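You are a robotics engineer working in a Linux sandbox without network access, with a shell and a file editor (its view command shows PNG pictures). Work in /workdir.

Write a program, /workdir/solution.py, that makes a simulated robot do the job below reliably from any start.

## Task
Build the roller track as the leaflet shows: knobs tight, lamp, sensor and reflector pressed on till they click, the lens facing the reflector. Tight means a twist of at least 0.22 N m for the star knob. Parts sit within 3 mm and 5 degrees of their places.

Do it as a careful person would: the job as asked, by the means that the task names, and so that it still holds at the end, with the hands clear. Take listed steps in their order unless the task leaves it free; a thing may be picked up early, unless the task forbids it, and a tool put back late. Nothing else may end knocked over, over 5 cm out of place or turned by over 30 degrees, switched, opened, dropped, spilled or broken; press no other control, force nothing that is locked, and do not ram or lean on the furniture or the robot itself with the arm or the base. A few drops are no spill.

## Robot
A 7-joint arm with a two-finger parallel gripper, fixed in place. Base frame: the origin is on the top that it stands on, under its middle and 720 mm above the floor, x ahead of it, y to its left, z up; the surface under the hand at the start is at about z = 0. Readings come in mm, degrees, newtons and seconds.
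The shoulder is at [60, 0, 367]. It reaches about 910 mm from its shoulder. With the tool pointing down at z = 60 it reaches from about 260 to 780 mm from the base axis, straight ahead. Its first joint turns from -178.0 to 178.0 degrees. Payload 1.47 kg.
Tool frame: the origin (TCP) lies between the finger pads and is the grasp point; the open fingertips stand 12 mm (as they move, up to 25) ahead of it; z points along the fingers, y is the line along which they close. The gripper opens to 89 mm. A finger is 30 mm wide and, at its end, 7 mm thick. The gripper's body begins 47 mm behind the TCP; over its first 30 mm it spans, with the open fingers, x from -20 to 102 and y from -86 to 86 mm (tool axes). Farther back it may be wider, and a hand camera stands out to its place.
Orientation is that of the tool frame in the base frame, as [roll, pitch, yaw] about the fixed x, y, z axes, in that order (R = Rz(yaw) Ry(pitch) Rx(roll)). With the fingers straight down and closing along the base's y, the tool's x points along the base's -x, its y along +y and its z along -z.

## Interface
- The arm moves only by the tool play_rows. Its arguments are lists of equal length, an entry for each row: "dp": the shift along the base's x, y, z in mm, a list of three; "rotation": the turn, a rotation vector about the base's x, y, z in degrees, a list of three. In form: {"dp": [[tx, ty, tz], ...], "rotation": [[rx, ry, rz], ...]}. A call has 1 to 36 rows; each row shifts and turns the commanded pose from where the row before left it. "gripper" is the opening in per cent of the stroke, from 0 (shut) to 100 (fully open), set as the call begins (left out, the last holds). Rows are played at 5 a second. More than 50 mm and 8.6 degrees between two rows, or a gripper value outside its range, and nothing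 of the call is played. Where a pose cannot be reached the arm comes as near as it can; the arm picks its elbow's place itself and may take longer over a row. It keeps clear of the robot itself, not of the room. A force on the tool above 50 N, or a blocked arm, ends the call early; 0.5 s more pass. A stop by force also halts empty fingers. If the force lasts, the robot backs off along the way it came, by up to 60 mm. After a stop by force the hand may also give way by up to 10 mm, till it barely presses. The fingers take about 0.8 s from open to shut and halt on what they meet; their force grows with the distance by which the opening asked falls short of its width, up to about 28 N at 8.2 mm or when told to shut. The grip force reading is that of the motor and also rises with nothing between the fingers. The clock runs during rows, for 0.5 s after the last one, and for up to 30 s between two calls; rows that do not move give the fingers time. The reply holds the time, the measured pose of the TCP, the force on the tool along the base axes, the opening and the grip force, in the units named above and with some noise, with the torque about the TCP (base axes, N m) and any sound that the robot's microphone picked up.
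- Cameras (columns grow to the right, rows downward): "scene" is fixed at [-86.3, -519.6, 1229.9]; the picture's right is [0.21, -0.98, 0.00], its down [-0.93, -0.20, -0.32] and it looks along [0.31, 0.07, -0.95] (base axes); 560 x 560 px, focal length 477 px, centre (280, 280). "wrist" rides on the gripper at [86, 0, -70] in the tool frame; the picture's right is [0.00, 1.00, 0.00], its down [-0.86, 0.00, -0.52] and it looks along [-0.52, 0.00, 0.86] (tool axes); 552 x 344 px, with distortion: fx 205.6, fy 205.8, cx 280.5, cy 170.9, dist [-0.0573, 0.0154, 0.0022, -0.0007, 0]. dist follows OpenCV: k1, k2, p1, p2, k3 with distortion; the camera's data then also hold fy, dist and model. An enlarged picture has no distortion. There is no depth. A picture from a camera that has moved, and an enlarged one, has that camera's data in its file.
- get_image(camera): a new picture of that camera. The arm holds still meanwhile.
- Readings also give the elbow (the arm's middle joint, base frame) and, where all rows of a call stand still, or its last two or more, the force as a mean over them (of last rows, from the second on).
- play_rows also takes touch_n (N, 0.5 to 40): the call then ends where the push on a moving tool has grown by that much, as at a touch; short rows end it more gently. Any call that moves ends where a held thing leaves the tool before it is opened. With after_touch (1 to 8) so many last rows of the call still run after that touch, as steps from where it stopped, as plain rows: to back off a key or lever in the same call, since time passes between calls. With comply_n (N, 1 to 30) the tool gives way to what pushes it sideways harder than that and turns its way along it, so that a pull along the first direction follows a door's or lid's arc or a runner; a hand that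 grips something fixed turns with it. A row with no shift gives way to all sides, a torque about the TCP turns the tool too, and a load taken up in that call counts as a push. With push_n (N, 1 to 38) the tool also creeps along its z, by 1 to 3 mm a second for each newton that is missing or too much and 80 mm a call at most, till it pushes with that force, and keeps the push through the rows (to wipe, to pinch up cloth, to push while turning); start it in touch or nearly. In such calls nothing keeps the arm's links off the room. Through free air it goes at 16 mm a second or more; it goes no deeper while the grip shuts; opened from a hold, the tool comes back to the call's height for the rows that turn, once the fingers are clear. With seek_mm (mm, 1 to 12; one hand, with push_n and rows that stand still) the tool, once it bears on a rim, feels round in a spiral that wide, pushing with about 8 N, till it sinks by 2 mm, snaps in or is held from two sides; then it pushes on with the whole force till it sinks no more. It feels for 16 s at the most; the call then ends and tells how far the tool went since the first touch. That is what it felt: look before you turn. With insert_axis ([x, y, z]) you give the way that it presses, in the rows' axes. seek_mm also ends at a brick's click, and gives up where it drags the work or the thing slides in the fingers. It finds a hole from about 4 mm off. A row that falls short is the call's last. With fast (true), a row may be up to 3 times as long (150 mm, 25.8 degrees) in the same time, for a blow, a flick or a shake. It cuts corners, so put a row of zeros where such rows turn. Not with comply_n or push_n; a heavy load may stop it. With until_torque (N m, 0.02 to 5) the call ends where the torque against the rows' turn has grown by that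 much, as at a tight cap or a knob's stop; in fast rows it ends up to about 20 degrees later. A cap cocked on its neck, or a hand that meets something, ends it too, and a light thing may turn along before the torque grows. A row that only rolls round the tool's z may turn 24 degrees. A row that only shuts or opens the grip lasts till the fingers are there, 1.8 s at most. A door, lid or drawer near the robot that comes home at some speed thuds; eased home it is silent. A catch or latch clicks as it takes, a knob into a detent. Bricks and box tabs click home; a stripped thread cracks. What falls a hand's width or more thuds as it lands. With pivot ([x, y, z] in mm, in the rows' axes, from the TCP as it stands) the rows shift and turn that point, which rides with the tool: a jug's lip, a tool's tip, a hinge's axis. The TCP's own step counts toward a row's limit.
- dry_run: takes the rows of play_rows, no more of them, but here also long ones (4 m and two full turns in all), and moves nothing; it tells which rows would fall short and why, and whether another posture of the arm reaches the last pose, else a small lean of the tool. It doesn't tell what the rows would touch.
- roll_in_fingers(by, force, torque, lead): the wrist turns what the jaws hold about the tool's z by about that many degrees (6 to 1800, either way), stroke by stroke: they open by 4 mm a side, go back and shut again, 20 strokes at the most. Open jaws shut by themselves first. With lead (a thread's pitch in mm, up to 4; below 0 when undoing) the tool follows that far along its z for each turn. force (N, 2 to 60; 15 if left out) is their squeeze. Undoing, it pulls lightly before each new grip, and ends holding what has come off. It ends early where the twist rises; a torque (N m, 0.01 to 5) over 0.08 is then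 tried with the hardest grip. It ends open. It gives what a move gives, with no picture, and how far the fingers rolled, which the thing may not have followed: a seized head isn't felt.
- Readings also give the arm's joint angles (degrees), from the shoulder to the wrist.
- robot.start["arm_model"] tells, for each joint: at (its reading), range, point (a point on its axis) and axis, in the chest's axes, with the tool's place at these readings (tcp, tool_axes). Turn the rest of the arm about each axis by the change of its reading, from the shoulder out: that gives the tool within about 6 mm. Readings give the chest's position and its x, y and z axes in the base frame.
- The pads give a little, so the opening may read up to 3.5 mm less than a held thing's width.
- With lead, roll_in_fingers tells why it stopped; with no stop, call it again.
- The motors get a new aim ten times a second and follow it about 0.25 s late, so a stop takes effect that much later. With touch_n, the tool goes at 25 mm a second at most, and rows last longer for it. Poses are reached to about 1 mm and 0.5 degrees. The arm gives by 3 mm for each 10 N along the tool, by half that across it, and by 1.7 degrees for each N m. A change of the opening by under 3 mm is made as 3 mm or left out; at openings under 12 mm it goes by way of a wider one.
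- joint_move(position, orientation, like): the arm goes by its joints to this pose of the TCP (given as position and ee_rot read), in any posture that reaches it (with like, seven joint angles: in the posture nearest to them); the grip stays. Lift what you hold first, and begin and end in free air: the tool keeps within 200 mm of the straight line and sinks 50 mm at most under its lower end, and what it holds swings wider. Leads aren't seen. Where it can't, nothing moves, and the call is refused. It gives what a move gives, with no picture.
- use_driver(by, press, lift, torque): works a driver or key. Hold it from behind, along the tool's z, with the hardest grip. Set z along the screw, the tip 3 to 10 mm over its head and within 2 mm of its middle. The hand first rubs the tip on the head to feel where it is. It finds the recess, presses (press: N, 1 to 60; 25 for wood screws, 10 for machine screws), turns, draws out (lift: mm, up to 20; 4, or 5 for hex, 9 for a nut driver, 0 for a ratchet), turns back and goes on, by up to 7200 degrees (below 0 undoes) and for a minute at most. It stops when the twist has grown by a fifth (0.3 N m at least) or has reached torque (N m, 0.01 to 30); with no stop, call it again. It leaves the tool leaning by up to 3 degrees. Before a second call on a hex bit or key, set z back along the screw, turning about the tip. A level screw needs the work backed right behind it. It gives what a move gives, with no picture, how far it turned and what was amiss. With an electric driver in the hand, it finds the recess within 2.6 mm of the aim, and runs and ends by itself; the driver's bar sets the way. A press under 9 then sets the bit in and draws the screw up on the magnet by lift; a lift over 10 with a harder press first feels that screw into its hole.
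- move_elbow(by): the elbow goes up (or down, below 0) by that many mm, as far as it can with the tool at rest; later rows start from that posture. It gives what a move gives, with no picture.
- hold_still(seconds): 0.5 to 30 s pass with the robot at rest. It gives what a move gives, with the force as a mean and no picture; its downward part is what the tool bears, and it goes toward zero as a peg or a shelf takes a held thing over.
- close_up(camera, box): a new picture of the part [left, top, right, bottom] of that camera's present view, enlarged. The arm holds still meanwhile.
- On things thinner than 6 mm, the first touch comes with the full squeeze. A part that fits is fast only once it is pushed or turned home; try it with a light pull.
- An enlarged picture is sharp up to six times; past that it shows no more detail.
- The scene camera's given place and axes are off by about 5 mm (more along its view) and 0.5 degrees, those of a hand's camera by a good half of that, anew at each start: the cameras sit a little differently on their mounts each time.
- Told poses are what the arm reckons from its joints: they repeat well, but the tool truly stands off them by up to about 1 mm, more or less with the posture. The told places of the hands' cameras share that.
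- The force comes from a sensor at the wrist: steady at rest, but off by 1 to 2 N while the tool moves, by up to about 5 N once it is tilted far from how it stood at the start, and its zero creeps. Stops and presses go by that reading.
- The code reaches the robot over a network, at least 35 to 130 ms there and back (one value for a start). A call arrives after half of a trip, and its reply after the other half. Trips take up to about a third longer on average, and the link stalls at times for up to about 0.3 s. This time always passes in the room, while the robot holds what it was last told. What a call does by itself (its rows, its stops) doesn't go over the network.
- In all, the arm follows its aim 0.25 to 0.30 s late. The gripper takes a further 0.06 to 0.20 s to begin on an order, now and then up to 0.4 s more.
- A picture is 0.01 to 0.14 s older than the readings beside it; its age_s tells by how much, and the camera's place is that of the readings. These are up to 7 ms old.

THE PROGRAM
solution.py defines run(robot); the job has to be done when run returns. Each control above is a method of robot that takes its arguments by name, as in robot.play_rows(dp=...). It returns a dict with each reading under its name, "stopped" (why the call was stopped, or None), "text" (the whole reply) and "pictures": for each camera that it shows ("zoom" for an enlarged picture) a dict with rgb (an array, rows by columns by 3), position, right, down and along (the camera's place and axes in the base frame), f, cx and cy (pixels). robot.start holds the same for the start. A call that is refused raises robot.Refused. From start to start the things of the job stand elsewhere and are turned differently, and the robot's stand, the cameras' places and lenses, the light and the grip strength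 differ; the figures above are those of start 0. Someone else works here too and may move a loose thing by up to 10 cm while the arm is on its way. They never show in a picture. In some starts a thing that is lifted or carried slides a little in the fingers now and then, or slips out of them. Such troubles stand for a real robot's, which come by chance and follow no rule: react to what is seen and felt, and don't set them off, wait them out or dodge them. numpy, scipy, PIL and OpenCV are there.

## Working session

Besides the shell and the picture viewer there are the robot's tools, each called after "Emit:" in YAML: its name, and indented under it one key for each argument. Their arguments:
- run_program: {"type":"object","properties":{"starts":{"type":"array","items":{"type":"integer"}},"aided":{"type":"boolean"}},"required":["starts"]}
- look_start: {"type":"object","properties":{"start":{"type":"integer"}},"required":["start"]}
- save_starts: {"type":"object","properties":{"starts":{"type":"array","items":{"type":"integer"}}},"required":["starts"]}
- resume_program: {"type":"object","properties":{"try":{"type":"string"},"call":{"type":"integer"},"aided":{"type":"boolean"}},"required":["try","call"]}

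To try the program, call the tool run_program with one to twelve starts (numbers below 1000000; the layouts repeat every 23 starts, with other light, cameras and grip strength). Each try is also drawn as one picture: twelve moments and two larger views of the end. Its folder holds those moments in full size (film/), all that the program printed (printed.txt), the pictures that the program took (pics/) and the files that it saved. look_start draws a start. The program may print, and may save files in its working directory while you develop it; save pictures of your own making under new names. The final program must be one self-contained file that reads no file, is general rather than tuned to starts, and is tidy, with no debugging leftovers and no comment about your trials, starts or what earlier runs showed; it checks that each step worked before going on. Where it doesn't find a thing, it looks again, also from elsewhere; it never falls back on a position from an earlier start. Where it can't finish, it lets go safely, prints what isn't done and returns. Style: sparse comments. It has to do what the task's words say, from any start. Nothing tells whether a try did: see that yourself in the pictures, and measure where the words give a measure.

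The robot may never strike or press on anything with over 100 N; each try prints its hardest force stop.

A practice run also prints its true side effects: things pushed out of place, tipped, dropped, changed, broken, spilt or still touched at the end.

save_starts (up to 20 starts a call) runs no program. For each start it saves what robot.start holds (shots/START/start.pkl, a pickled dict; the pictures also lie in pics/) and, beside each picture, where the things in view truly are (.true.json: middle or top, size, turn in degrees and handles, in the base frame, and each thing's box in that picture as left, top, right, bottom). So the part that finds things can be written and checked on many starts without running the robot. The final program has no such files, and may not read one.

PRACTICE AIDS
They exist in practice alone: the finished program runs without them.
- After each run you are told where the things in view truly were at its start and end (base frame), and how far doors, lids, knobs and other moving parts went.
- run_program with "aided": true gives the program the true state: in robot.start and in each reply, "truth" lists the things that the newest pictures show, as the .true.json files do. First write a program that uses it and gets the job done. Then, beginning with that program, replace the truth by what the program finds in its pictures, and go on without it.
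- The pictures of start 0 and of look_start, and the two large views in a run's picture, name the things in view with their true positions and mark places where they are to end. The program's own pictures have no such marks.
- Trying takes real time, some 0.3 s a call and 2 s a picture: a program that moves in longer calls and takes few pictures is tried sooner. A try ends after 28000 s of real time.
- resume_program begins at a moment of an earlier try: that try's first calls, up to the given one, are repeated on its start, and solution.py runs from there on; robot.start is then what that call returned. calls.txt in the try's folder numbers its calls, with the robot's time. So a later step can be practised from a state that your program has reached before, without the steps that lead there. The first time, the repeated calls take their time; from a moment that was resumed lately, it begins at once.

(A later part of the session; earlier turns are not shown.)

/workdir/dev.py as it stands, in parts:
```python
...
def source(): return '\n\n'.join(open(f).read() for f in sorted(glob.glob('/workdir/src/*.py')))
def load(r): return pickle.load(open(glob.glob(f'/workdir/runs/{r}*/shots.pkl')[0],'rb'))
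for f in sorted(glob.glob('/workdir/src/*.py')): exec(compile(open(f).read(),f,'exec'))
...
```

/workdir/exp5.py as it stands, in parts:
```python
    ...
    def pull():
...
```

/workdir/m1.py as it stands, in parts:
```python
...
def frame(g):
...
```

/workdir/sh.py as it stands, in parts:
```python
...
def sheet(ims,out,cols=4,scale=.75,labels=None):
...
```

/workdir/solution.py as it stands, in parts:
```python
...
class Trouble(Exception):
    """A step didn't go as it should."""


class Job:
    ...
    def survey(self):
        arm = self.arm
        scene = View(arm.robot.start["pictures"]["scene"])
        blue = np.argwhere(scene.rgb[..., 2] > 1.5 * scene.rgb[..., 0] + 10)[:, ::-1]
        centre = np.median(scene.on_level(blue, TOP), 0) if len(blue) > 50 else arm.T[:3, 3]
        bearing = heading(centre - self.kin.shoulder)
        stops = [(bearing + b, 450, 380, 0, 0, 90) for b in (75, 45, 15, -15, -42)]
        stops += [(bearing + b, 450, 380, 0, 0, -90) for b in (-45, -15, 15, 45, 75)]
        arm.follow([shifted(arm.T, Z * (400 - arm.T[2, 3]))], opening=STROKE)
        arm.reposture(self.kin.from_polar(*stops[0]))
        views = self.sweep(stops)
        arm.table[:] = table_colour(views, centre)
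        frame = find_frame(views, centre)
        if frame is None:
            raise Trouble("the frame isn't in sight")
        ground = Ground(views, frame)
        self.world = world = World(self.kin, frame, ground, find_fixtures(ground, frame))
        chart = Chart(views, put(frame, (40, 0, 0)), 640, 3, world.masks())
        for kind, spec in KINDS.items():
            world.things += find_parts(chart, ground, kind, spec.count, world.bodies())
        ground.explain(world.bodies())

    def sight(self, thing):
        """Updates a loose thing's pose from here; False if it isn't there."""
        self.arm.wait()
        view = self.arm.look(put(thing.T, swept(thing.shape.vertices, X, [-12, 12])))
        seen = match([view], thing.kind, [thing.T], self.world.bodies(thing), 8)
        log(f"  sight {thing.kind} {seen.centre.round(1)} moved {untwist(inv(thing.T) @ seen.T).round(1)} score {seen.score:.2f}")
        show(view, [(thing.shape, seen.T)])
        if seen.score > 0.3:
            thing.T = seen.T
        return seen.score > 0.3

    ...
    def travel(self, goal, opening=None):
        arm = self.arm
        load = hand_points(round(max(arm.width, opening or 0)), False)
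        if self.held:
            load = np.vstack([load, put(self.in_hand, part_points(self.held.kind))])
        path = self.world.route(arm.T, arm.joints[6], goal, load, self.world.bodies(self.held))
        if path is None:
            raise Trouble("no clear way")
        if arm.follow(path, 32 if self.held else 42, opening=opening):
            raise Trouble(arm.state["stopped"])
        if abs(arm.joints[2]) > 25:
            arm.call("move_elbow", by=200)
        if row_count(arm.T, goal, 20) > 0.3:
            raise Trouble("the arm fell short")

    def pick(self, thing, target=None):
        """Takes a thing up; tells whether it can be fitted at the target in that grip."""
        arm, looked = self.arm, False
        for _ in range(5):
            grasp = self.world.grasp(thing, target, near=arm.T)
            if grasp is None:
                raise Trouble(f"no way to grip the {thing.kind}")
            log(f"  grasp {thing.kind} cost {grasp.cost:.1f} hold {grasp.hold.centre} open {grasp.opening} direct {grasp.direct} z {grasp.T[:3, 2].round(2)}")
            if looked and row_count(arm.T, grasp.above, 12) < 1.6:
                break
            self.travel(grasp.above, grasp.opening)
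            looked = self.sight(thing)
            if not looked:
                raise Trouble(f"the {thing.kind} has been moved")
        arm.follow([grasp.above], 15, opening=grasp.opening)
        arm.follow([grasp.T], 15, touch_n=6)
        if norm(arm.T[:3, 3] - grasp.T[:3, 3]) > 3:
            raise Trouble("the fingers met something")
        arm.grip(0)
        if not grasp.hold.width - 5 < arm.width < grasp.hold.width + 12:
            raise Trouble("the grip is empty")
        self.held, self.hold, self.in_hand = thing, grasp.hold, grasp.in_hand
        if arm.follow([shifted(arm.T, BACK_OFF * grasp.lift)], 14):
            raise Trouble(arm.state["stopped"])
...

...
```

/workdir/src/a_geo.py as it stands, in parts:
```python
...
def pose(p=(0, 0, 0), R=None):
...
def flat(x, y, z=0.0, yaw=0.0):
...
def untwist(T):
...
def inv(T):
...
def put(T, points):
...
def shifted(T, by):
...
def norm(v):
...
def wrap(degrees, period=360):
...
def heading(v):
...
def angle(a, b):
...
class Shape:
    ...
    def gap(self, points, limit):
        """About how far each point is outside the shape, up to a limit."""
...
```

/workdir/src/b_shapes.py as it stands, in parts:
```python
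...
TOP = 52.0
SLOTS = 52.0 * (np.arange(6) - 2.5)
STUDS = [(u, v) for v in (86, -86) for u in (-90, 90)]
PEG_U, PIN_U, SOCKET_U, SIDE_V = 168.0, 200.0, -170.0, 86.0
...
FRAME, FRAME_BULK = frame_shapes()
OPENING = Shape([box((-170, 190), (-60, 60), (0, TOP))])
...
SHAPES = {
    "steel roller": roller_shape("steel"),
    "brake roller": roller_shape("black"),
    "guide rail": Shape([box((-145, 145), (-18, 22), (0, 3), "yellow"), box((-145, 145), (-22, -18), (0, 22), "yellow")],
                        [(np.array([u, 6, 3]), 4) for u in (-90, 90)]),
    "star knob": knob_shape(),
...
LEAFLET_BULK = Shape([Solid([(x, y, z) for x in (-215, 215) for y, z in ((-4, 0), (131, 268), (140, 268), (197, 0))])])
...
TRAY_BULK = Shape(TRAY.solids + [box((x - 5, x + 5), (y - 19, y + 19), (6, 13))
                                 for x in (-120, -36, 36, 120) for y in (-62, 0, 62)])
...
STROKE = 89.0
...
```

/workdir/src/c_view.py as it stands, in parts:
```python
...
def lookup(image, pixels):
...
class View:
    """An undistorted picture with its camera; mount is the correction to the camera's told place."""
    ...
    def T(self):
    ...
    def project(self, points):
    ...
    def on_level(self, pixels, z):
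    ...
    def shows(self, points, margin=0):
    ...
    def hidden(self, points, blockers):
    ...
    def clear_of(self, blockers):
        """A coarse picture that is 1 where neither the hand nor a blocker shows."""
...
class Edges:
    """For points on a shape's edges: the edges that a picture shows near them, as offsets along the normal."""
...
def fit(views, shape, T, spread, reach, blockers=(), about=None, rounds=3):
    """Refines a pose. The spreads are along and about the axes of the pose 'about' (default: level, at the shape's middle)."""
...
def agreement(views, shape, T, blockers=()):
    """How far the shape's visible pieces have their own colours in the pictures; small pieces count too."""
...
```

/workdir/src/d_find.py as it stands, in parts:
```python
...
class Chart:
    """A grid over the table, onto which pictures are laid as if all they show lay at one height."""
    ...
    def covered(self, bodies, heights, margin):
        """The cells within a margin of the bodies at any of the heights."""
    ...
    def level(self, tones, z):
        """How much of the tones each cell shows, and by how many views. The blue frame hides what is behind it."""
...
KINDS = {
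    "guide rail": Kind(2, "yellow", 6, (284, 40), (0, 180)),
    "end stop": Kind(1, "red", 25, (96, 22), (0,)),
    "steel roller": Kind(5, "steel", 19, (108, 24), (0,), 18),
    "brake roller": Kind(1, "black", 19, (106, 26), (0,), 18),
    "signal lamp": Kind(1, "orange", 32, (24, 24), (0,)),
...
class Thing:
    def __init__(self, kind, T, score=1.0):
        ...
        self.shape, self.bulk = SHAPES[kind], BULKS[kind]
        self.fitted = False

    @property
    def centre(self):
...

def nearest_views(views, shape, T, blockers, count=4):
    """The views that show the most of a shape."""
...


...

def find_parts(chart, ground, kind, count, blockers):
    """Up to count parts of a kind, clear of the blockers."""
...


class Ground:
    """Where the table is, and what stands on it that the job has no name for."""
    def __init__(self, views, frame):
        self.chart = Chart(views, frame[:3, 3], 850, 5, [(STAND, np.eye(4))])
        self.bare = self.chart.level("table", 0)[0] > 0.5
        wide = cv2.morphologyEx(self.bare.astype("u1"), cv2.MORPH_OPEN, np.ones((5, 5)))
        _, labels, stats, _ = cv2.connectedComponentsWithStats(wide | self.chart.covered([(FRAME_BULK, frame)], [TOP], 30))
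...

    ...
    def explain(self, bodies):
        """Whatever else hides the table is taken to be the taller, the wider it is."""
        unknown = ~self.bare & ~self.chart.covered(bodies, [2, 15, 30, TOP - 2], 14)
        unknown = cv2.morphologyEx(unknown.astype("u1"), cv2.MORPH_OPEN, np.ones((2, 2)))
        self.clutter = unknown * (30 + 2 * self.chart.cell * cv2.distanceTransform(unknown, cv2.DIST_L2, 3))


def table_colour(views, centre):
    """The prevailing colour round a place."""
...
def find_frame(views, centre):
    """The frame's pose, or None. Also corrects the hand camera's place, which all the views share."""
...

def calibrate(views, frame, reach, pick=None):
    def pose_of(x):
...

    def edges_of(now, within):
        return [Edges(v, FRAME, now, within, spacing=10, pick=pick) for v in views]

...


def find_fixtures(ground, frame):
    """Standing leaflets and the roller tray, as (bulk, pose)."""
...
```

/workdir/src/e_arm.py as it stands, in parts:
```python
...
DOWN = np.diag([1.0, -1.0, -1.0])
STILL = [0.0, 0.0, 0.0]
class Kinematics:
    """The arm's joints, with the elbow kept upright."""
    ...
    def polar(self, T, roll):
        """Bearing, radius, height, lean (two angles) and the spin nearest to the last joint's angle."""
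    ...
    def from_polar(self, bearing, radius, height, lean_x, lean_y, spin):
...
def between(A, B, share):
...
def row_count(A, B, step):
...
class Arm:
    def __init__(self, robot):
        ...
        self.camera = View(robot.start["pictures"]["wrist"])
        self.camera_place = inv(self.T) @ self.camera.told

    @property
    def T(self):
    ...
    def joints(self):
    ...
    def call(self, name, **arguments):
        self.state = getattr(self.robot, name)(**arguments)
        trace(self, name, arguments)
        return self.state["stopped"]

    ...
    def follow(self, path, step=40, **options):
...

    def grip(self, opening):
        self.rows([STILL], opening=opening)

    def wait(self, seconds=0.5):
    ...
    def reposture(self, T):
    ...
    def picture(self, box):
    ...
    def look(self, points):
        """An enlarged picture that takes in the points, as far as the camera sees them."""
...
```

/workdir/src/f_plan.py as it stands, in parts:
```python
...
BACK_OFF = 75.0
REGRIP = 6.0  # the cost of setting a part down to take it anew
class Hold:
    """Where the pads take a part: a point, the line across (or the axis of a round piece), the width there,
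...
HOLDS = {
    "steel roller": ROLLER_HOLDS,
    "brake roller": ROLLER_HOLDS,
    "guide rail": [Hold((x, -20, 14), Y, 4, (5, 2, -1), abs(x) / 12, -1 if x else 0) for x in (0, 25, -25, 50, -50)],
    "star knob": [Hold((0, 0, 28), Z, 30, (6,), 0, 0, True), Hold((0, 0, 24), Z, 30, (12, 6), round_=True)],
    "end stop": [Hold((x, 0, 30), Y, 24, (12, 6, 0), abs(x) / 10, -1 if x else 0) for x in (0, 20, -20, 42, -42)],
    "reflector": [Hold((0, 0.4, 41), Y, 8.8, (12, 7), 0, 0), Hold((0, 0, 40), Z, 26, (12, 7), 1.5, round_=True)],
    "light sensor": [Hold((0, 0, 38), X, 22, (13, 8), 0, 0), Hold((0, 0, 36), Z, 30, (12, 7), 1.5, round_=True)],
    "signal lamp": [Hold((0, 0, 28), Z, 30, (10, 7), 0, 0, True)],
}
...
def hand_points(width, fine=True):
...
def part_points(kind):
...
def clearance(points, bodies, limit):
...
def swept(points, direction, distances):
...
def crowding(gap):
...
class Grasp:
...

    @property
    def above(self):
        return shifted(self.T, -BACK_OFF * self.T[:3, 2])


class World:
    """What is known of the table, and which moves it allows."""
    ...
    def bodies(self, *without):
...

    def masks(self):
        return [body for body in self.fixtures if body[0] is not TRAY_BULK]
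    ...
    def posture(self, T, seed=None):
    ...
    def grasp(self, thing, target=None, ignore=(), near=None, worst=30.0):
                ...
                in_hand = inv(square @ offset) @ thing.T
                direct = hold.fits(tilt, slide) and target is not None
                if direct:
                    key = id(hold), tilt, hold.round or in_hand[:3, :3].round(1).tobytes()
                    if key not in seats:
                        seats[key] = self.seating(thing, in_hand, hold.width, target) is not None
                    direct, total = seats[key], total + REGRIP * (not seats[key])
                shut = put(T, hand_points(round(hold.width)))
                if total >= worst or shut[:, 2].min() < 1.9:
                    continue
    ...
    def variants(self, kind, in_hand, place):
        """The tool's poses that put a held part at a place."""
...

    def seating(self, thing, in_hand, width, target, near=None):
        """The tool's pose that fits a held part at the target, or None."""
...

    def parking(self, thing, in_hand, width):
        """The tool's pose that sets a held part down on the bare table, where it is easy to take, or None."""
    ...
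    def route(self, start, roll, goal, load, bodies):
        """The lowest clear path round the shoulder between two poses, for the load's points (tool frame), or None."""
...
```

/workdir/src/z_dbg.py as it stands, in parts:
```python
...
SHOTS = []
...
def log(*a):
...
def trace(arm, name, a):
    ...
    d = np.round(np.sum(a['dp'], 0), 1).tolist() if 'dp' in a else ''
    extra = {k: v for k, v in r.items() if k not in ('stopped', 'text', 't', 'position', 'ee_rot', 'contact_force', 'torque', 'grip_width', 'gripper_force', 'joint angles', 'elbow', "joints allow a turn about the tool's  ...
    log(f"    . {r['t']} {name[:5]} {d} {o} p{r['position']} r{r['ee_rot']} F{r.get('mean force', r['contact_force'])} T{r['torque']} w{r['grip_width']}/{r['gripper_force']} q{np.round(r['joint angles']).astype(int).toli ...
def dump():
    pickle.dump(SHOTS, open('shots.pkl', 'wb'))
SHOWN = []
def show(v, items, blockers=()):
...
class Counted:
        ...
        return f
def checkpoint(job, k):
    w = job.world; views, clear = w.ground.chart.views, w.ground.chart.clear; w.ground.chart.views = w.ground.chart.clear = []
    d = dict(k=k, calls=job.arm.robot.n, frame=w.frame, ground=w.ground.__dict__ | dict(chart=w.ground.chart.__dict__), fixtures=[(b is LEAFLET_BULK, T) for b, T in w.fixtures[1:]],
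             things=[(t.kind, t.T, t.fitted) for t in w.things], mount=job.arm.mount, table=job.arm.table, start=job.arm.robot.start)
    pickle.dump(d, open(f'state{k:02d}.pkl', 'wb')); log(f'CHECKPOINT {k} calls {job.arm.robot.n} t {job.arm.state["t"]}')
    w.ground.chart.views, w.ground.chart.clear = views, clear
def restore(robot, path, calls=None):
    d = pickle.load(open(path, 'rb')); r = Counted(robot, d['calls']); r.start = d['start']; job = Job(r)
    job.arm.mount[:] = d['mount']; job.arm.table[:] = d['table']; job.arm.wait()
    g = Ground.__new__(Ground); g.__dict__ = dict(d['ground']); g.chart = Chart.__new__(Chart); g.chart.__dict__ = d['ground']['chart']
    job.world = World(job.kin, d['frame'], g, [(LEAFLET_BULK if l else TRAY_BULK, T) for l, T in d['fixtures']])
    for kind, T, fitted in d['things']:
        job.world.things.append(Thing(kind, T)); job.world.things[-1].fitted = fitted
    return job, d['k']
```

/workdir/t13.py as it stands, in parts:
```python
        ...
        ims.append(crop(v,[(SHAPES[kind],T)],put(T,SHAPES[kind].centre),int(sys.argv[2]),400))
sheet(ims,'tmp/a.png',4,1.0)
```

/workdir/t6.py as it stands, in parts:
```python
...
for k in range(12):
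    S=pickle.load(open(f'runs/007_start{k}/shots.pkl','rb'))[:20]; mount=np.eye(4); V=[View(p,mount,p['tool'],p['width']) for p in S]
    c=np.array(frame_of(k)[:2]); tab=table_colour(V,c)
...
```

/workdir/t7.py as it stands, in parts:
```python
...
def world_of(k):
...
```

```bash
cd /workdir && cat > t17.py <<'E'
from t7 import *
ims=[]
for k in (0,1,2,3,4,5,6,8,9,10,11,7):
    w=world_of(k); L=min([T for b,T in w.fixtures if b is LEAFLET_BULK],key=lambda T:norm(T[:2,3]-w.frame[:2,3]))
    S=pickle.load(open(f'runs/007_start{k}/shots.pkl','rb'))[:20]; V=[View(p,None,p['tool'],p['width']) for p in S]
    a,b=np.meshgrid(np.linspace(-210,210,520),np.linspace(1,0,370)); P=put(L,np.dstack([a,135*b,265*b]))
    num=np.zeros(P.shape); best=np.zeros(P.shape[:2])
    for v in V:
        px=v.project(P); wt=v.shows(P,2)*v.shows(P,2).mean()*lookup(v.clear_of([]),px/6)
        m=wt>best; num[m]=lookup(v.rgb.astype('f4'),px)[m]; best[m]=wt[m]
    ims.append(num.astype('u1'))
sheet(ims,'tmp/a.png',3,1.0)
E
OMP_NUM_THREADS=1 python3 t17.py; grep -ho "w[0-9.]*/2[0-9.]*" runs/00[2-8]*/log.txt 2>/dev/null | sort | uniq -c | sort -rn | head -3
```

```text
      6 w30.1/27.5
      5 w30.1/27.8
      4 w30.1/28.3
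```

View /workdir/tmp/a.png

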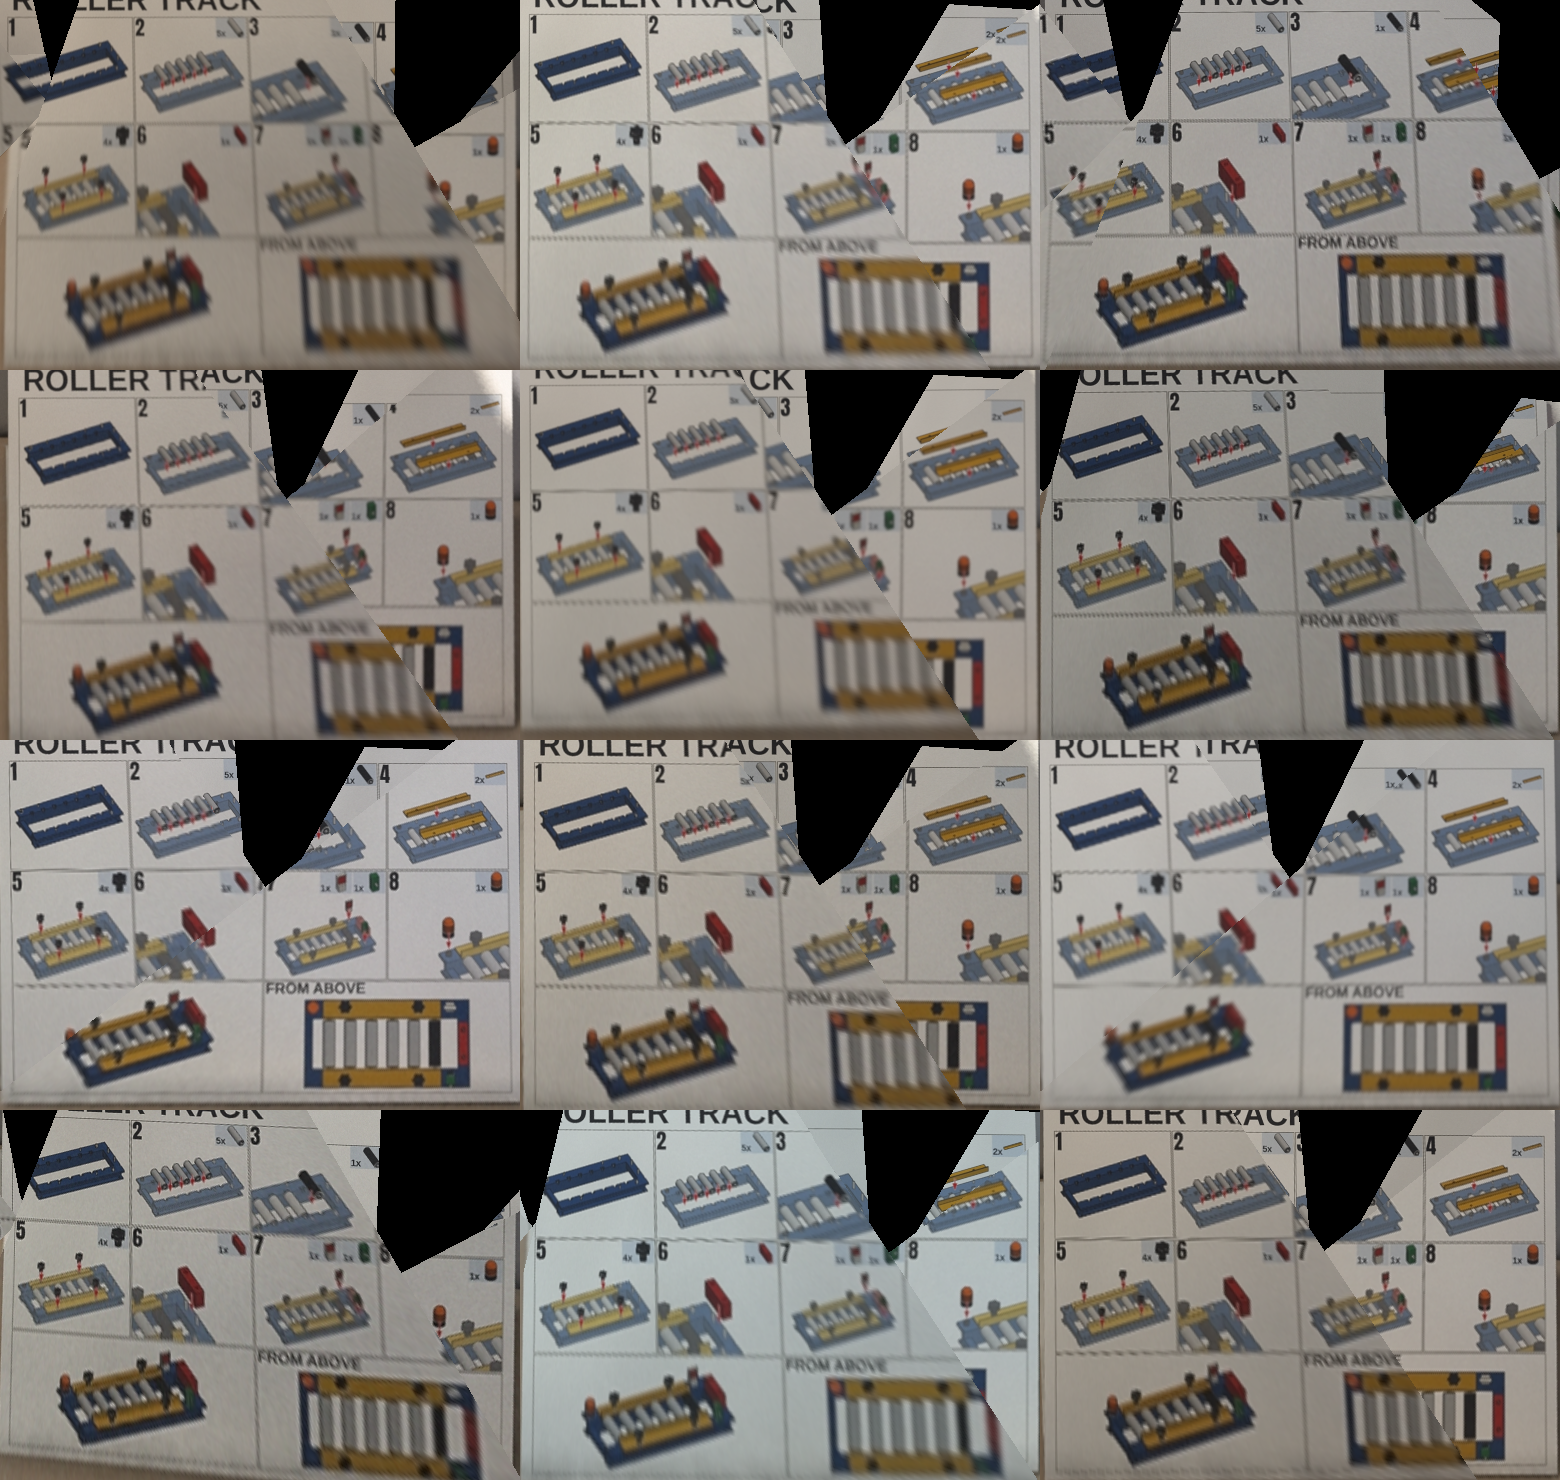

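```bash
cd /workdir && df -h . | tail -1 && du -sh runs && python3 - <<'E'
s=open('src/f_plan.py').read()
s=s.replace('''"star knob": [Hold((0, 0, 28), Z, 30, (6,), 0, 0, True),''','''"star knob": [Hold((0, 0, 28), Z, 30, (6, 3, 0.5), 0, 24, True),''')
s=s.replace('''[Hold((0, 0.4, 41), Y, 8.8, (12, 7), 0, 0)''','''[Hold((0, 0.1, 41), Y, 9, (12, 7), 0, 0)''')
old=s[s.index("                direct = hold.fits(tilt, slide) and target is not None"):s.index("                shut = put(T, hand_points(round(hold.width)))")]
new='''                direct = hold.fits(tilt, slide) and target is not None
                if direct:
                    key = id(hold), tilt, bite, hold.round or in_hand[:3, :3].round(1).tobytes()
                    if key not in seats:
                        seats[key] = self.seating(thing, in_hand, hold.width, target)[0]
                    direct, total = seats[key] < REGRIP, total + min(seats[key], REGRIP)
                total += 5 * sum(row_count(T, failed, 10) < 1.5 for failed in thing.failed)
'''
s=s.replace(old,new)
old=s[s.index("    def seating(self"):s.index("    def parking(self")]
new='''    def seat_cost(self, thing, T, width):
        """How hard it is for the hand to come down to a pose and let go there, and the last joint's angle."""
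        q = self.posture(T)
        if q is None or self.posture(shifted(T, 45 * Z), q) is None:
            return np.inf, 0
        points = swept(put(T, hand_points(round(width) + 10)), Z, [0, 12, 30])
        return crowding(1 + clearance(points, self.bodies(thing), 7)) / 3, q[6]

    def seating(self, thing, in_hand, width, target, near=None):
        """The cost and the tool's pose for fitting a held part at the target; the cost is infinite if it can't be."""
        if thing.kind == "star knob":
            T, span = self.stroke(thing, in_hand, target)
            return (240 / span - 1) / 2 if span else np.inf, T
        rows = []
        for T in self.variants(thing.kind, in_hand, target):
            cost, roll = self.seat_cost(thing, T, width)
            rows.append((cost + max(0, abs(roll) - 110) / 30 + (0 if near is None else abs(roll - near) / 150), T))
        return min(rows, key=lambda row: row[0])

    def stroke(self, knob, in_hand, target):
        """The tool's pose at which the longest clockwise stroke on a knob begins, and that stroke's angle."""
        poses = self.variants(knob.kind, in_hand, target)[::-1]
        step = 360 // len(poses)
        free = [self.seat_cost(knob, T, 34)[0] < 2 for T in poses] * 2
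        runs = [(free[k:k + len(poses)] + [False]).index(False) - 1 for k in range(len(poses))]
        first = int(np.argmax(runs))
        span = int(np.clip(runs[first] * step // 60 * 60, 0, 240))
        return poses[(first + (runs[first] - span // step) // 2) % len(poses)], span

'''
s=s.replace(old,new)
s=s.replace('''    def masks(self):''','''    def loose(self, kind=None):
        return [t for t in self.things if not t.fitted and kind in (None, t.kind)]

    def in_frame(self, thing):
        return OPENING.gap(put(inv(self.frame), thing.centre)[None], 10)[0] < 5

    def masks(self):''')
open('src/f_plan.py','w').write(s)

s=open('src/d_find.py').read()
s=s.replace('''        self.fitted = False
''','''        self.fitted = False
        self.failed = []
''')
old=s[s.index("def nearest_views("):s.index("def find_parts(")]
new='''def shown(view, shape, T, blockers):
    """The share of a shape that a view shows."""
    points = put(T, shape.centre + 0.7 * (shape.vertices[::max(1, len(shape.vertices) // 24)] - shape.centre))
    within = points[view.shows(points, 8)]
    return (~view.hidden(within, blockers)).sum() / len(points) if len(within) else 0


def nearest_views(views, shape, T, blockers, count=4):
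    """The views that show the most of a shape."""
    shares = [shown(view, shape, T, blockers) for view in views]
    worth = [share ** 2 * view.f / norm(view.eye - put(T, shape.centre)) * (share > 0.25) for view, share in zip(views, shares)]
    return [views[k] for k in np.argsort(worth)[::-1][:count] if worth[k] > 0]


def match(views, kind, guesses, blockers, reach=12):
    """The best fit of a part from the guessed poses. It takes two views to tell how high a roller lies."""
    shape = SHAPES[kind]
    views = nearest_views(views, shape, guesses[0], blockers)
    raised = "roller" in kind and len(views) > 1
    spread = [reach, reach, 4 * raised, 0, 10 * raised, 20 * (kind != "signal lamp")]
    best = Thing(kind, guesses[0], 0.0)
    for T in guesses if views else []:
        T, quality, _ = fit(views, shape, T, spread, reach, blockers, flat(*put(T, shape.centre), heading(T[:3, 0])))
        score = quality * np.sqrt(agreement(views, shape, T, blockers))
        if score > best.score:
            best = Thing(kind, T, score)
    return best


'''
s=s.replace(old,new)
s=s.replace('''        unknown = ~self.bare & ~self.chart.covered(bodies, [2, 15, 30, TOP - 2], 14)
        unknown = cv2.morphologyEx(unknown.astype("u1"), cv2.MORPH_OPEN, np.ones((2, 2)))
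''','''        self.unknown &= ~self.chart.covered(bodies, [2, 15, 30, TOP - 2], 14)
        unknown = cv2.morphologyEx(self.unknown.astype("u1"), cv2.MORPH_OPEN, np.ones((2, 2)))
''')
s=s.replace('''        self.bare = self.chart.level("table", 0)[0] > 0.5
        wide = cv2.morphologyEx(self.bare.astype("u1"),''','''        self.unknown = self.chart.level("table", 0)[0] < 0.5
        wide = cv2.morphologyEx((~self.unknown).astype("u1"),''')
s=s.replace('''def calibrate(views, frame, reach, pick=None):''','''def calibrate(views, frame, reach, pick=None, blockers=()):''').replace("Edges(v, FRAME, now, within, spacing=10, pick=pick)","Edges(v, FRAME, now, within, blockers, 10, pick)")
open('src/d_find.py','w').write(s)

s=open('src/e_arm.py').read()
s=s.replace('''        self.camera_place = inv(self.T) @ self.camera.told
''','''        self.camera_place = inv(self.T) @ self.camera.told
        self.sounds = []
''')
s=s.replace('''        trace(self, name, arguments)
''','''        self.sounds += [str(self.state["heard"])] if "heard" in self.state else []
        trace(self, name, arguments)
''')
s=s.replace('''    def grip(self, opening):''','''    def push(self, force, rows=6, **options):
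        return self.rows([STILL] * rows, push_n=force, insert_axis=[0, 0, -1], **options)

    def swivel(self, point, degrees, step, sink=0.0, **options):
        """Turns the tool clockwise about the vertical through a point."""
        count = int(np.ceil(abs(degrees) / step))
        poses = [flat(*point[:2], -sink * k, -degrees * k) @ flat(*-point[:2]) @ self.T for k in np.linspace(0, 1, count + 1)]
        return self.rows(np.diff([T[:3, 3] for T in poses], axis=0), [-Z * degrees / count] * count, **options)

    def grip(self, opening):''')
s=s.replace('''    @property
    def force(self):''','''    @property
    def twist(self):
        return self.state["torque"][2]

    @property
    def force(self):''')
open('src/e_arm.py','w').write(s)
E
cat > src/g_job.py <<'E'
# ---------------------------------------------------------------- the job

class Step:
    """A part's place on the frame, the height over it at which the part begins to go on, and at which it then rests."""

    def __init__(self, kind, place, lead_in, rest=0):
        self.kind, self.place, self.lead_in, self.rest = kind, place, lead_in, rest
        self.thing = None


def leaflet_steps():
    return ([Step("steel roller", flat(u, 0, TOP - 8, 90), 23) for u in SLOTS[:5]]
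            + [Step("brake roller", flat(SLOTS[5], 0, TOP - 8, 90), 23)]
            + [Step("guide rail", flat(0, 80, TOP), 16), Step("guide rail", flat(0, -80, TOP, 180), 16)]
            + [Step("star knob", flat(u, v, TOP + 3), 13, THREAD) for u, v in STUDS]
            + [Step("end stop", flat(PIN_U, 0, TOP, 90), 26),
               Step("reflector", flat(PEG_U, SIDE_V, TOP, 180), 15, 1),
               Step("light sensor", flat(PEG_U, -SIDE_V, TOP), 15, 1),
               Step("signal lamp", flat(SOCKET_U, SIDE_V, TOP), 12, 1)])


THREAD = 6.2  # mm, at one turn each
TIGHT = 0.22  # N m
CLICKING = ("reflector", "light sensor", "signal lamp")
NUDGES = [(0, 0), (0, 0), (1.5, 0), (-1.5, 0), (0, 1.5), (0, -1.5)]


class Trouble(Exception):
    """A step didn't go as it should."""


class Job:
    def __init__(self, robot):
        self.arm = Arm(robot)
        self.kin = self.arm.kin
        self.steps = leaflet_steps()
        self.world = None
        self.held = self.grasp = self.in_hand = None
        self.focus = self.arm.T[:3, 3]

    # ------------------------------------------------------------ looking

    def wide_views(self):
        width, height = self.arm.camera.size
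        self.arm.wait()
        return [self.arm.picture((left, 0, left + 0.58 * width, 0.58 * height)) for left in (0, 0.42 * width)]

    def sweep(self, centre):
        """Wide pictures from high stops round the shoulder, with the camera first to one side and then to the other."""
        arm, views = self.arm, []
        bearing = np.clip(heading(centre - self.kin.shoulder), -90, 25)
        stops = [(bearing + b, 450, 380, 0, 0, 90) for b in (75, 45, 15, -15, -42)]
        stops += [(bearing + b, 450, 380, 0, 0, -90) for b in (-45, -15, 15, 45, 75)]
        if self.world:
            self.travel(self.kin.from_polar(*stops[0]), STROKE)
        else:
            arm.follow([shifted(arm.T, Z * (400 - arm.T[2, 3]))], opening=STROKE)
            arm.reposture(self.kin.from_polar(*stops[0]))
        for stop in stops:
            line = np.linspace(self.kin.polar(arm.T, arm.joints[6]), stop, 12)
            arm.follow([self.kin.from_polar(*x) for x in line[1:]])
            views += self.wide_views()
        return views

    def survey(self):
        arm = self.arm
        scene = View(arm.robot.start["pictures"]["scene"])
        blue = np.argwhere(scene.rgb[..., 2] > 1.5 * scene.rgb[..., 0] + 10)[:, ::-1]
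        guesses = [np.median(scene.on_level(blue, TOP), 0)] if len(blue) > 50 else []
        for centre in guesses + [self.kin.from_polar(b, 400, 0, 0, 0, 0)[:3, 3] for b in (-30, -90, 25)]:
            views = self.sweep(centre)
            arm.table[:] = table_colour(views, centre)
            frame = find_frame(views, centre)
            if frame is not None:
                break
        else:
            raise Trouble("the frame isn't in sight")
        ground = Ground(views, frame)
        self.world = World(self.kin, frame, ground, find_fixtures(ground, frame))
        self.update(views, put(frame, (40, 0, 0)), 640)
        self.gauge(nearest_views(views, FRAME, frame, []))

    def gauge(self, views):
        """Close views of the frame from all sides settle its pose and the hand camera's."""
        arm, world = self.arm, self.world
        goals = [world.frame @ flat(u, 0, 150, yaw) @ pose(R=DOWN) for u, yaw in ((100, 90), (100, 0), (-40, 270), (-40, 180))]
        for goal in sorted((T for T in goals if world.posture(T) is not None), key=lambda T: world.posture(T)[6]):
            self.travel(goal, STROKE)
            arm.wait()
            views.append(arm.picture(np.tile(arm.camera.size, 2) * [0.19, 0, 0.81, 0.62]))
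        world.frame = calibrate(views, world.frame, 4, blockers=[(t.shape, t.T) for t in world.things])[0]
        log("  frame", world.frame[:2, 3], heading(world.frame[:3, 0]))

    def update(self, views, centre, half):
        """Brings the loose things up to date with new pictures of a region."""
        world = self.world
        for thing in world.loose():
            others = world.bodies(thing)
            if sum(shown(view, thing.shape, thing.T, others) > 0.7 for view in views) > 1:
                seen = match(views, thing.kind, [thing.T], others, 5)
                log(f"  check {thing.kind} {seen.centre.round()} score {seen.score:.2f}")
                thing.T = seen.T
                if seen.score < 0.3:
                    world.things.remove(thing)
        chart = Chart(views, centre, half, 3, world.masks())
        for kind, spec in KINDS.items():
            missing = spec.count - sum(t.kind == kind for t in world.things)
            if missing:
                world.things += find_parts(chart, world.ground, kind, missing, world.bodies())
        world.ground.explain(world.bodies())
        log("  known", [(t.kind.split()[-1], *t.centre.round().astype(int).tolist(), round(heading(t.T[:3, 0])), round(float(t.score), 2)) for t in world.loose()])

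    def look_round(self, place):
        offset = (place - self.kin.shoulder)[:2]
        views = []
        for spin in np.array([80, -80]) * (1 if self.arm.joints[6] > 0 else -1):
            self.travel(self.kin.from_polar(heading(offset), np.clip(norm(offset), 340, 580), 310, 0, 0, spin), STROKE)
            views += self.wide_views()
        self.update(views, place, 300)

    def find(self, kind):
        """The loose part of a kind that is best taken next."""
        world = self.world
        if not world.loose(kind):
            centre = put(world.frame, (40, 0, 0))
            self.update(self.sweep(centre), centre, 640)
        if not world.loose(kind):
            raise Trouble(f"the {kind} isn't in sight")
        return min(world.loose(kind), key=lambda t: (len(t.failed), not world.in_frame(t), norm(t.centre - self.arm.T[:3, 3])))

    def close_view(self, thing):
        self.arm.wait()
        return self.arm.look(put(thing.T, swept(thing.shape.vertices, X, [-12, 12])))

    def sight(self, thing):
        """Updates a loose thing's pose from close by."""
        view = self.close_view(thing)
        yaws = (0, 30) if thing.kind == "star knob" else (0,) if thing.kind not in CLICKING[:2] else (0, 25, -25, 90, 180, 270)
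        seen = match([view], thing.kind, [thing.T @ flat(0, 0, 0, yaw) for yaw in yaws], self.world.bodies(thing), 7)
        log(f"  sight {thing.kind} {seen.centre.round(1)} moved {untwist(inv(thing.T) @ seen.T).round(1)} score {seen.score:.2f}")
        show(view, [(thing.shape, seen.T)])
        if seen.score < 0.38:
            raise Trouble(f"the {thing.kind} isn't where it was")
        thing.T = seen.T

    def inspect(self):
        """Updates the held part's pose in the hand; it may have slid between the pads."""
        arm, thing = self.arm, self.held
        arm.wait()
        self.check_grip()
        T = arm.T @ self.in_hand
        view = arm.look(put(T, swept(thing.shape.vertices, Z, [-8, 8])))
        about = pose(put(T, self.grasp.hold.centre), arm.T[:3, :3])
        long = thing.shape.radius > 40
        fits = []
        for spread, reach, doubt in (([2, 0, 2 * long, 0, 2 * long, 0], 3, 0), ([6, 0, 6, 0, 10, 0], 10, 0.12)):
            found, quality, _ = fit([view], thing.shape, T, spread, reach, about=about)
            fits.append((quality * np.sqrt(agreement([view], thing.shape, found)) - doubt, found))
            log(f"  in hand {thing.kind} change {untwist(inv(about) @ found @ inv(T) @ about)[::2].round(1)} score {fits[-1][0] + doubt:.2f}")
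        thing.T = max(fits, key=lambda row: row[0])[1]
        show(view, [(thing.shape, thing.T)])
        self.in_hand = inv(arm.T) @ thing.T

    def confirm(self, step):
        """Looks whether a part that was let go sits in its place."""
        thing = step.thing
        view, others = self.close_view(thing), self.world.bodies(thing)
        T, quality, _ = fit([view], thing.shape, thing.T, [2, 2, 0, 0, 0, 30 if thing.kind == "star knob" else 2], 3, others)
        tones = agreement([view], thing.shape, T, others)
        log(f"  confirm {thing.kind} off {untwist(inv(thing.T) @ T).round(1)} quality {quality:.2f} tones {tones:.2f}")
        show(view, [(thing.shape, T)])

    # ------------------------------------------------------------ moving

    def check_grip(self):
        if self.held and self.arm.width < 0.4 * self.grasp.hold.width:
            self.focus = self.arm.T[:3, 3]
            raise Trouble(f"the {self.held.kind} slipped out")

    def move(self, path, step, **options):
        """A move through free air."""
        stop = self.arm.follow(path, step, **options)
        self.check_grip()
        if stop:
            raise Trouble(stop)

    def travel(self, goal, opening=None):
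        arm = self.arm
        load = hand_points(round(max(arm.width, opening or 0)), False)
        if self.held:
            load = np.vstack([load, put(self.in_hand, part_points(self.held.kind))])
        path = self.world.route(arm.T, arm.joints[6], goal, load, self.world.bodies(self.held))
        if path is None:
            raise Trouble("there is no clear way")
        self.move(path, 32 if self.held else 42, opening=opening)
        if abs(arm.joints[2]) > 25:
            arm.call("move_elbow", by=200)
        if row_count(arm.T, goal, 20) > 0.3:
            raise Trouble("the arm fell short")

    def pick(self, thing, target=None):
        """Takes a thing up; tells whether it can be fitted at the target in that grip."""
        arm, self.focus = self.arm, thing.centre
        for looks in range(5):
            grasp = self.world.grasp(thing, target, near=arm.T)
            if grasp is None:
                raise Trouble(f"there is no way to grip the {thing.kind}")
            log(f"  grasp {thing.kind} cost {grasp.cost:.1f} hold {grasp.hold.centre} open {grasp.opening} direct {grasp.direct} z {grasp.T[:3, 2].round(2)}")
            if looks and row_count(arm.T, grasp.above, 12) < 1.6:
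                break
            self.travel(grasp.above, grasp.opening)
            self.sight(thing)
        thing.failed.append(grasp.T)
        self.move([grasp.above], 15, opening=grasp.opening)
        arm.follow([between(grasp.above, grasp.T, 0.4)], 12, touch_n=6) or arm.follow([grasp.T], 12, touch_n=6)
        if norm(arm.T[:3, 3] - grasp.T[:3, 3]) > 3:
            raise Trouble("the fingers met something")
        arm.grip(0)
        if not 0.6 * grasp.hold.width < arm.width < grasp.hold.width + 12:
            arm.grip(grasp.opening)
            raise Trouble(f"the fingers missed the {thing.kind}")
        self.held, self.grasp, self.in_hand = thing, grasp, grasp.in_hand
        self.move([shifted(arm.T, BACK_OFF * grasp.lift)], 14)
        thing.failed.clear()
        self.inspect()
        return grasp.direct

    def release(self, spare=12):
        arm = self.arm
        self.held.T, self.held = arm.T @ self.in_hand, None
        arm.grip(self.grasp.hold.width + spare)
        arm.follow([shifted(arm.T, -60 * arm.T[:3, 2])], 18)

    def park(self):
        """Sets the held part down on the bare table."""
        arm, thing = self.arm, self.held
        for _ in range(3):
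            T = self.world.parking(thing, self.in_hand, self.grasp.hold.width)
            if T is None:
                break
            self.travel(shifted(T, 50 * Z))
            arm.follow([shifted(T, -8 * Z)], 10, touch_n=4)
            self.check_grip()
            if arm.T[2, 3] - T[2, 3] < 12:
                self.release(20)
                thing.T = flat(*thing.T[:2, 3], 15 * ("roller" in thing.kind), heading(thing.T[:3, 0]))
                return
            self.world.ground.unknown |= self.world.ground.chart.covered([(thing.bulk, T @ self.in_hand)], [10], 40)
            self.world.ground.explain([])
            self.move([shifted(T, 90 * Z)], 14)
        raise Trouble(f"there is no room to set the {thing.kind} down")

    def back_off(self):
        """Frees the hand after a trouble."""
        arm = self.arm
        if self.held and arm.width < 0.4 * self.grasp.hold.width:
            self.world.things.remove(self.held)
            self.held = None
        if arm.T[2, 3] < 140:
            arm.follow([shifted(arm.T, 50 * (Z if self.held else -arm.T[:3, 2]))], 12)
        if self.held:
            self.inspect()
            self.park()

    # ------------------------------------------------------------ fitting

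    def lower(self, step):
        """Sets the held part onto its place, feeling for the way in."""
        arm, world, thing = self.arm, self.world, self.held
        target = world.frame @ step.place
        self.focus = target[:3, 3]
        cost, T = world.seating(thing, self.in_hand, self.grasp.hold.width, target, arm.joints[6])
        if cost == np.inf:
            raise Trouble(f"the {thing.kind} can't be fitted in this grip")
        self.travel(shifted(T, (step.lead_in + 22) * Z))
        for nudge in NUDGES:
            self.inspect()
            T = min(world.variants(thing.kind, self.in_hand, target @ flat(*nudge)), key=lambda V: row_count(V, arm.T, 1e3))
            if world.posture(T) is None:
                break
            for above in (12, 4):
                self.move([shifted(T, (step.lead_in + above) * Z)], 10)
            arm.follow([shifted(T, -5 * Z)], 3, touch_n=4)
            log("  touch", (arm.T @ self.in_hand)[:3, 3] - target[:3, 3])
            if arm.T[2, 3] - T[2, 3] > step.rest + 2.5:
                arm.push(6, comply_n=1.5) if thing.shape.radius > 40 else arm.push(9, seek_mm=4)
                log("  felt", (arm.T @ self.in_hand)[:3, 3] - target[:3, 3])
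            self.check_grip()
            if arm.T[2, 3] - T[2, 3] < step.rest + 3:
                return
            self.move([shifted(arm.T, (T[2, 3] + step.lead_in + 22 - arm.T[2, 3]) * Z)], 10)
        raise Trouble(f"the {thing.kind} won't go on")

    def is_fast(self):
        """Tries the held part with a light pull."""
        arm = self.arm
        arm.rows([Z] * 4)
        stop = arm.rows([Z] * 5, touch_n=3)
        arm.wait()
        log("  pull", arm.force, stop)
        return arm.force[2] < -2.2

    def press(self):
        arm = self.arm
        for force in (12, 19, 25, 31, 37):
            if any("snap" in sound or "click" in sound for sound in arm.sounds):
                return
            arm.push(force, 8)
        if not arm.sounds and not self.is_fast():
            raise Trouble(f"the {self.held.kind} doesn't click on")

    def tighten(self, step):
        """Screws the held knob down, stroke by stroke, till it is tight or the pads begin to ride over its lobes."""
        arm, knob = self.arm, self.held
        target = self.world.frame @ step.place
        axis, width = target[:3, 3], arm.width
        start, span = self.world.stroke(knob, self.grasp.in_hand, shifted(target, 1.5 * Z))
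        if not span:
            raise Trouble("there is no room to turn the knob")
        arm.swivel(axis, span, 8, push_n=5, comply_n=2, insert_axis=[0, 0, -1])
        turned, used, twists = span, span, [0, 0, 0]
        while turned < 360 * (THREAD + 3) and max(twists) < 0.34:
            if used > span - 6:
                arm.grip(width + 14)
                back = 60 * round(used / 60)
                arm.swivel(axis, -back, 22, fast=True)
                used -= back
                arm.follow([flat(*axis[:2], 0, wrap(heading(arm.T[:3, 0]) - heading(start[:3, 0]))) @ flat(*-axis[:2]) @ start], 10)
                arm.grip(0)
                if not width - 3 < arm.width < width + 6:
                    raise Trouble("the knob came off")
            before, by = heading(arm.T[:3, 0]), 4 if arm.twist > 0.06 or arm.state["stopped"] else span - used
            arm.swivel(axis, by, 8, by / 360, until_torque=0.12)
            gone = (before - heading(arm.T[:3, 0]) + 30) % 360 - 30
            turned, used = turned + gone, used + gone
            twists.append(arm.twist)
            log(f"  turned {turned:.0f} twist {arm.twist} width {arm.width}")
            if np.median(twists[-3:]) > 0.3 or (arm.width > width + 0.8 and max(twists) > TIGHT):
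                break
        if max(twists) < TIGHT:
            raise Trouble("the knob doesn't get tight")

    def install(self, step):
        world = self.world
        thing, target = self.find(step.kind), world.frame @ step.place
        for _ in range(3):
            if self.pick(thing, target):
                break
            self.park()
        else:
            raise Trouble(f"there is no grip for fitting the {step.kind}")
        self.arm.sounds.clear()
        self.lower(step)
        if step.kind == "star knob":
            self.tighten(step)
        elif step.kind in CLICKING:
            self.press()
        self.release()
        step.thing, thing.fitted, thing.T = thing, True, target
        self.confirm(step)

    def clear_frame(self):
        """Takes out what lies in the frame, before the rollers close it; one steel roller can go straight in."""
        inside = sorted(filter(self.world.in_frame, self.world.loose()), key=lambda t: t.kind == "steel roller")
        for thing in inside:
            if thing is not inside[-1] or thing.kind != "steel roller":
                self.pick(thing)
                self.park()

    def attempt(self, step):
        for tries in range(7):
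            try:
                if tries:
                    self.back_off()
                    self.look_round(self.focus)
                if "roller" in step.kind:
                    self.clear_frame()
                return self.install(step)
            except Trouble as trouble:
                log("TROUBLE", trouble)
                reason = trouble
        raise reason

    def build(self):
        self.survey()
        for step in self.steps:
            checkpoint(self, self.steps.index(step))
            self.attempt(step)
        checkpoint(self, len(self.steps))

    def finish(self):
        """Lets go of whatever is held and lifts the hand clear."""
        arm = self.arm
        if self.held:
            arm.follow([shifted(arm.T, -arm.T[2, 3] * Z)], 10, touch_n=4)
            self.release()
        arm.follow([shifted(arm.T, Z * max(220 - arm.T[2, 3], 0))], 25)


def run(robot):
    job = Job(robot)
    try:
        job.build()
    except (Trouble, robot.Refused) as trouble:
        left = [step.kind for step in job.steps if not step.thing]
        print(f"Stopped, because {trouble}. Not fitted: {', '.join(left)}.")
    job.finish()
E
python3 - <<'E'
s=open('/workdir/src/z_dbg.py').read()
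s=s[:s.index("def checkpoint(job, k):")]+'''def checkpoint(job, k):
    w = job.world; views, clear = w.ground.chart.views, w.ground.chart.clear; w.ground.chart.views = w.ground.chart.clear = []
    d = dict(k=k, calls=job.arm.robot.n, frame=w.frame, ground=w.ground.__dict__ | dict(chart=w.ground.chart.__dict__), fixtures=[(b is LEAFLET_BULK, T) for b, T in w.fixtures[1:]],
             things=[(t.kind, t.T, t.fitted) for t in w.things], mount=job.arm.mount, table=job.arm.table, start=job.arm.robot.start,
             steps=[w.things.index(s.thing) if s.thing else None for s in job.steps])
    pickle.dump(d, open(f'state{k:02d}.pkl', 'wb')); log(f'STEP {k} {job.steps[k].kind if k < 16 else "end"} calls {job.arm.robot.n} t {job.arm.state["t"]}')
    w.ground.chart.views, w.ground.chart.clear = views, clear
def restore(robot, path):
    d = pickle.load(open(path, 'rb')); r = Counted(robot, d['calls']); r.start = d['start']; job = Job(r)
    job.arm.mount[:] = d['mount']; job.arm.table[:] = d['table']; job.arm.wait()
    job.world = world_from(d, job.kin)
    for s, k in zip(job.steps, d['steps']): s.thing = None if k is None else job.world.things[k]
    return job
def world_from(d, kin=None):
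    g = Ground.__new__(Ground); g.__dict__ = dict(d['ground']); g.chart = Chart.__new__(Chart); g.chart.__dict__ = d['ground']['chart']
    w = World(kin or Kinematics(d['start']), d['frame'], g, [(LEAFLET_BULK if l else TRAY_BULK, T) for l, T in d['fixtures']])
    for kind, T, fitted in d['things']:
        w.things.append(Thing(kind, T)); w.things[-1].fitted = fitted
    return w
RESUME = None
def run(robot):
    import traceback
    job = restore(robot, RESUME) if RESUME else Job(Counted(robot))
    try:
        job.build()
    except Exception as e:
        log(traceback.format_exc()); print('FAILED', repr(e)[:200], sum(bool(s.thing) for s in job.steps))
    try: job.finish()
    except Exception: log(traceback.format_exc())
    dump()
'''
s=s.replace("    pickle.dump(SHOTS, open('shots.pkl', 'wb'))","    pickle.dump([p | dict(rgb=cv2.imencode('.webp', p['rgb'], [cv2.IMWRITE_WEBP_QUALITY, 101])[1]) for p in SHOTS], open('shots.pkl', 'wb'))")
open('/workdir/src/z_dbg.py','w').write(s)
s=open('/workdir/dev.py').read()
s=s.replace("def load(r): return pickle.load(open(glob.glob(f'/workdir/runs/{r}*/shots.pkl')[0],'rb'))","def load(r): return [p if p['rgb'].ndim==3 else p|dict(rgb=cv2.imdecode(p['rgb'],1)) for p in pickle.load(open((glob.glob(f'/workdir/runs/{r}/shots.pkl')+glob.glob(f'/workdir/runs/{r}*/shots.pkl'))[0],'rb'))]")
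open('/workdir/dev.py','w').write(s)
s=open('/workdir/src/g_job.py').read()
s=s.replace('''        self.survey()
        for step in self.steps:
            checkpoint(self, self.steps.index(step))
''','''        if not self.world:  #dbg
            self.survey()
        for step in self.steps:
            if step.thing: continue  #dbg
            checkpoint(self, self.steps.index(step))
''')
open('/workdir/src/g_job.py','w').write(s)
E
cat > t18.py <<'E'
from t7 import *
for k in (3,0):
    w=world_of(k); steps=leaflet_steps()
    for s in steps[:8]:
        t=w.loose(s.kind)[0]; t.fitted=True; t.T=w.frame@s.place
    for s in steps[8:]:
      for t in w.loose(s.kind)[:2]:
        t0=time.time(); g=w.grasp(t,w.frame@s.place)
        print(k,s.kind,s.place[:2,3],t.centre.round(),f'cost {g.cost:.1f} direct {g.direct} tilt {np.degrees(np.arcsin(g.T[2,0])):.0f}',g.in_hand[:3,3],w.stroke(t,g.in_hand,w.frame@s.place)[1] if 'knob' in s.kind else '',f'{time.time()-t0:.1f}s')
E
OMP_NUM_THREADS=1 python3 t18.py
```

```text
/dev/vda        252G  2.3G   79G   3% /
738M	runs
3 star knob [-90.  86.] [ 360. -535.   18.] cost -0.1 direct True tilt 0 [ 0.    0.   46.67] 240 0.3sTraceback (most recent call last):
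  File "/workdir/t18.py", line 9, in <module>
    print(k,s.kind,s.place[:2,3],t.centre.round(),f'cost {g.cost:.1f} direct {g.direct} tilt {np.degrees(np.arcsin(g.T[2,0])):.0f}',g.in_hand[:3,3],w.stroke(t,g.in_hand,w.frame@s.place)[1] if 'knob' in s.kind else '',f'{time.time()-t0:.1f}s')
                                                          ^^^^^^
AttributeError: 'NoneType' object has no attribute 'cost'
```

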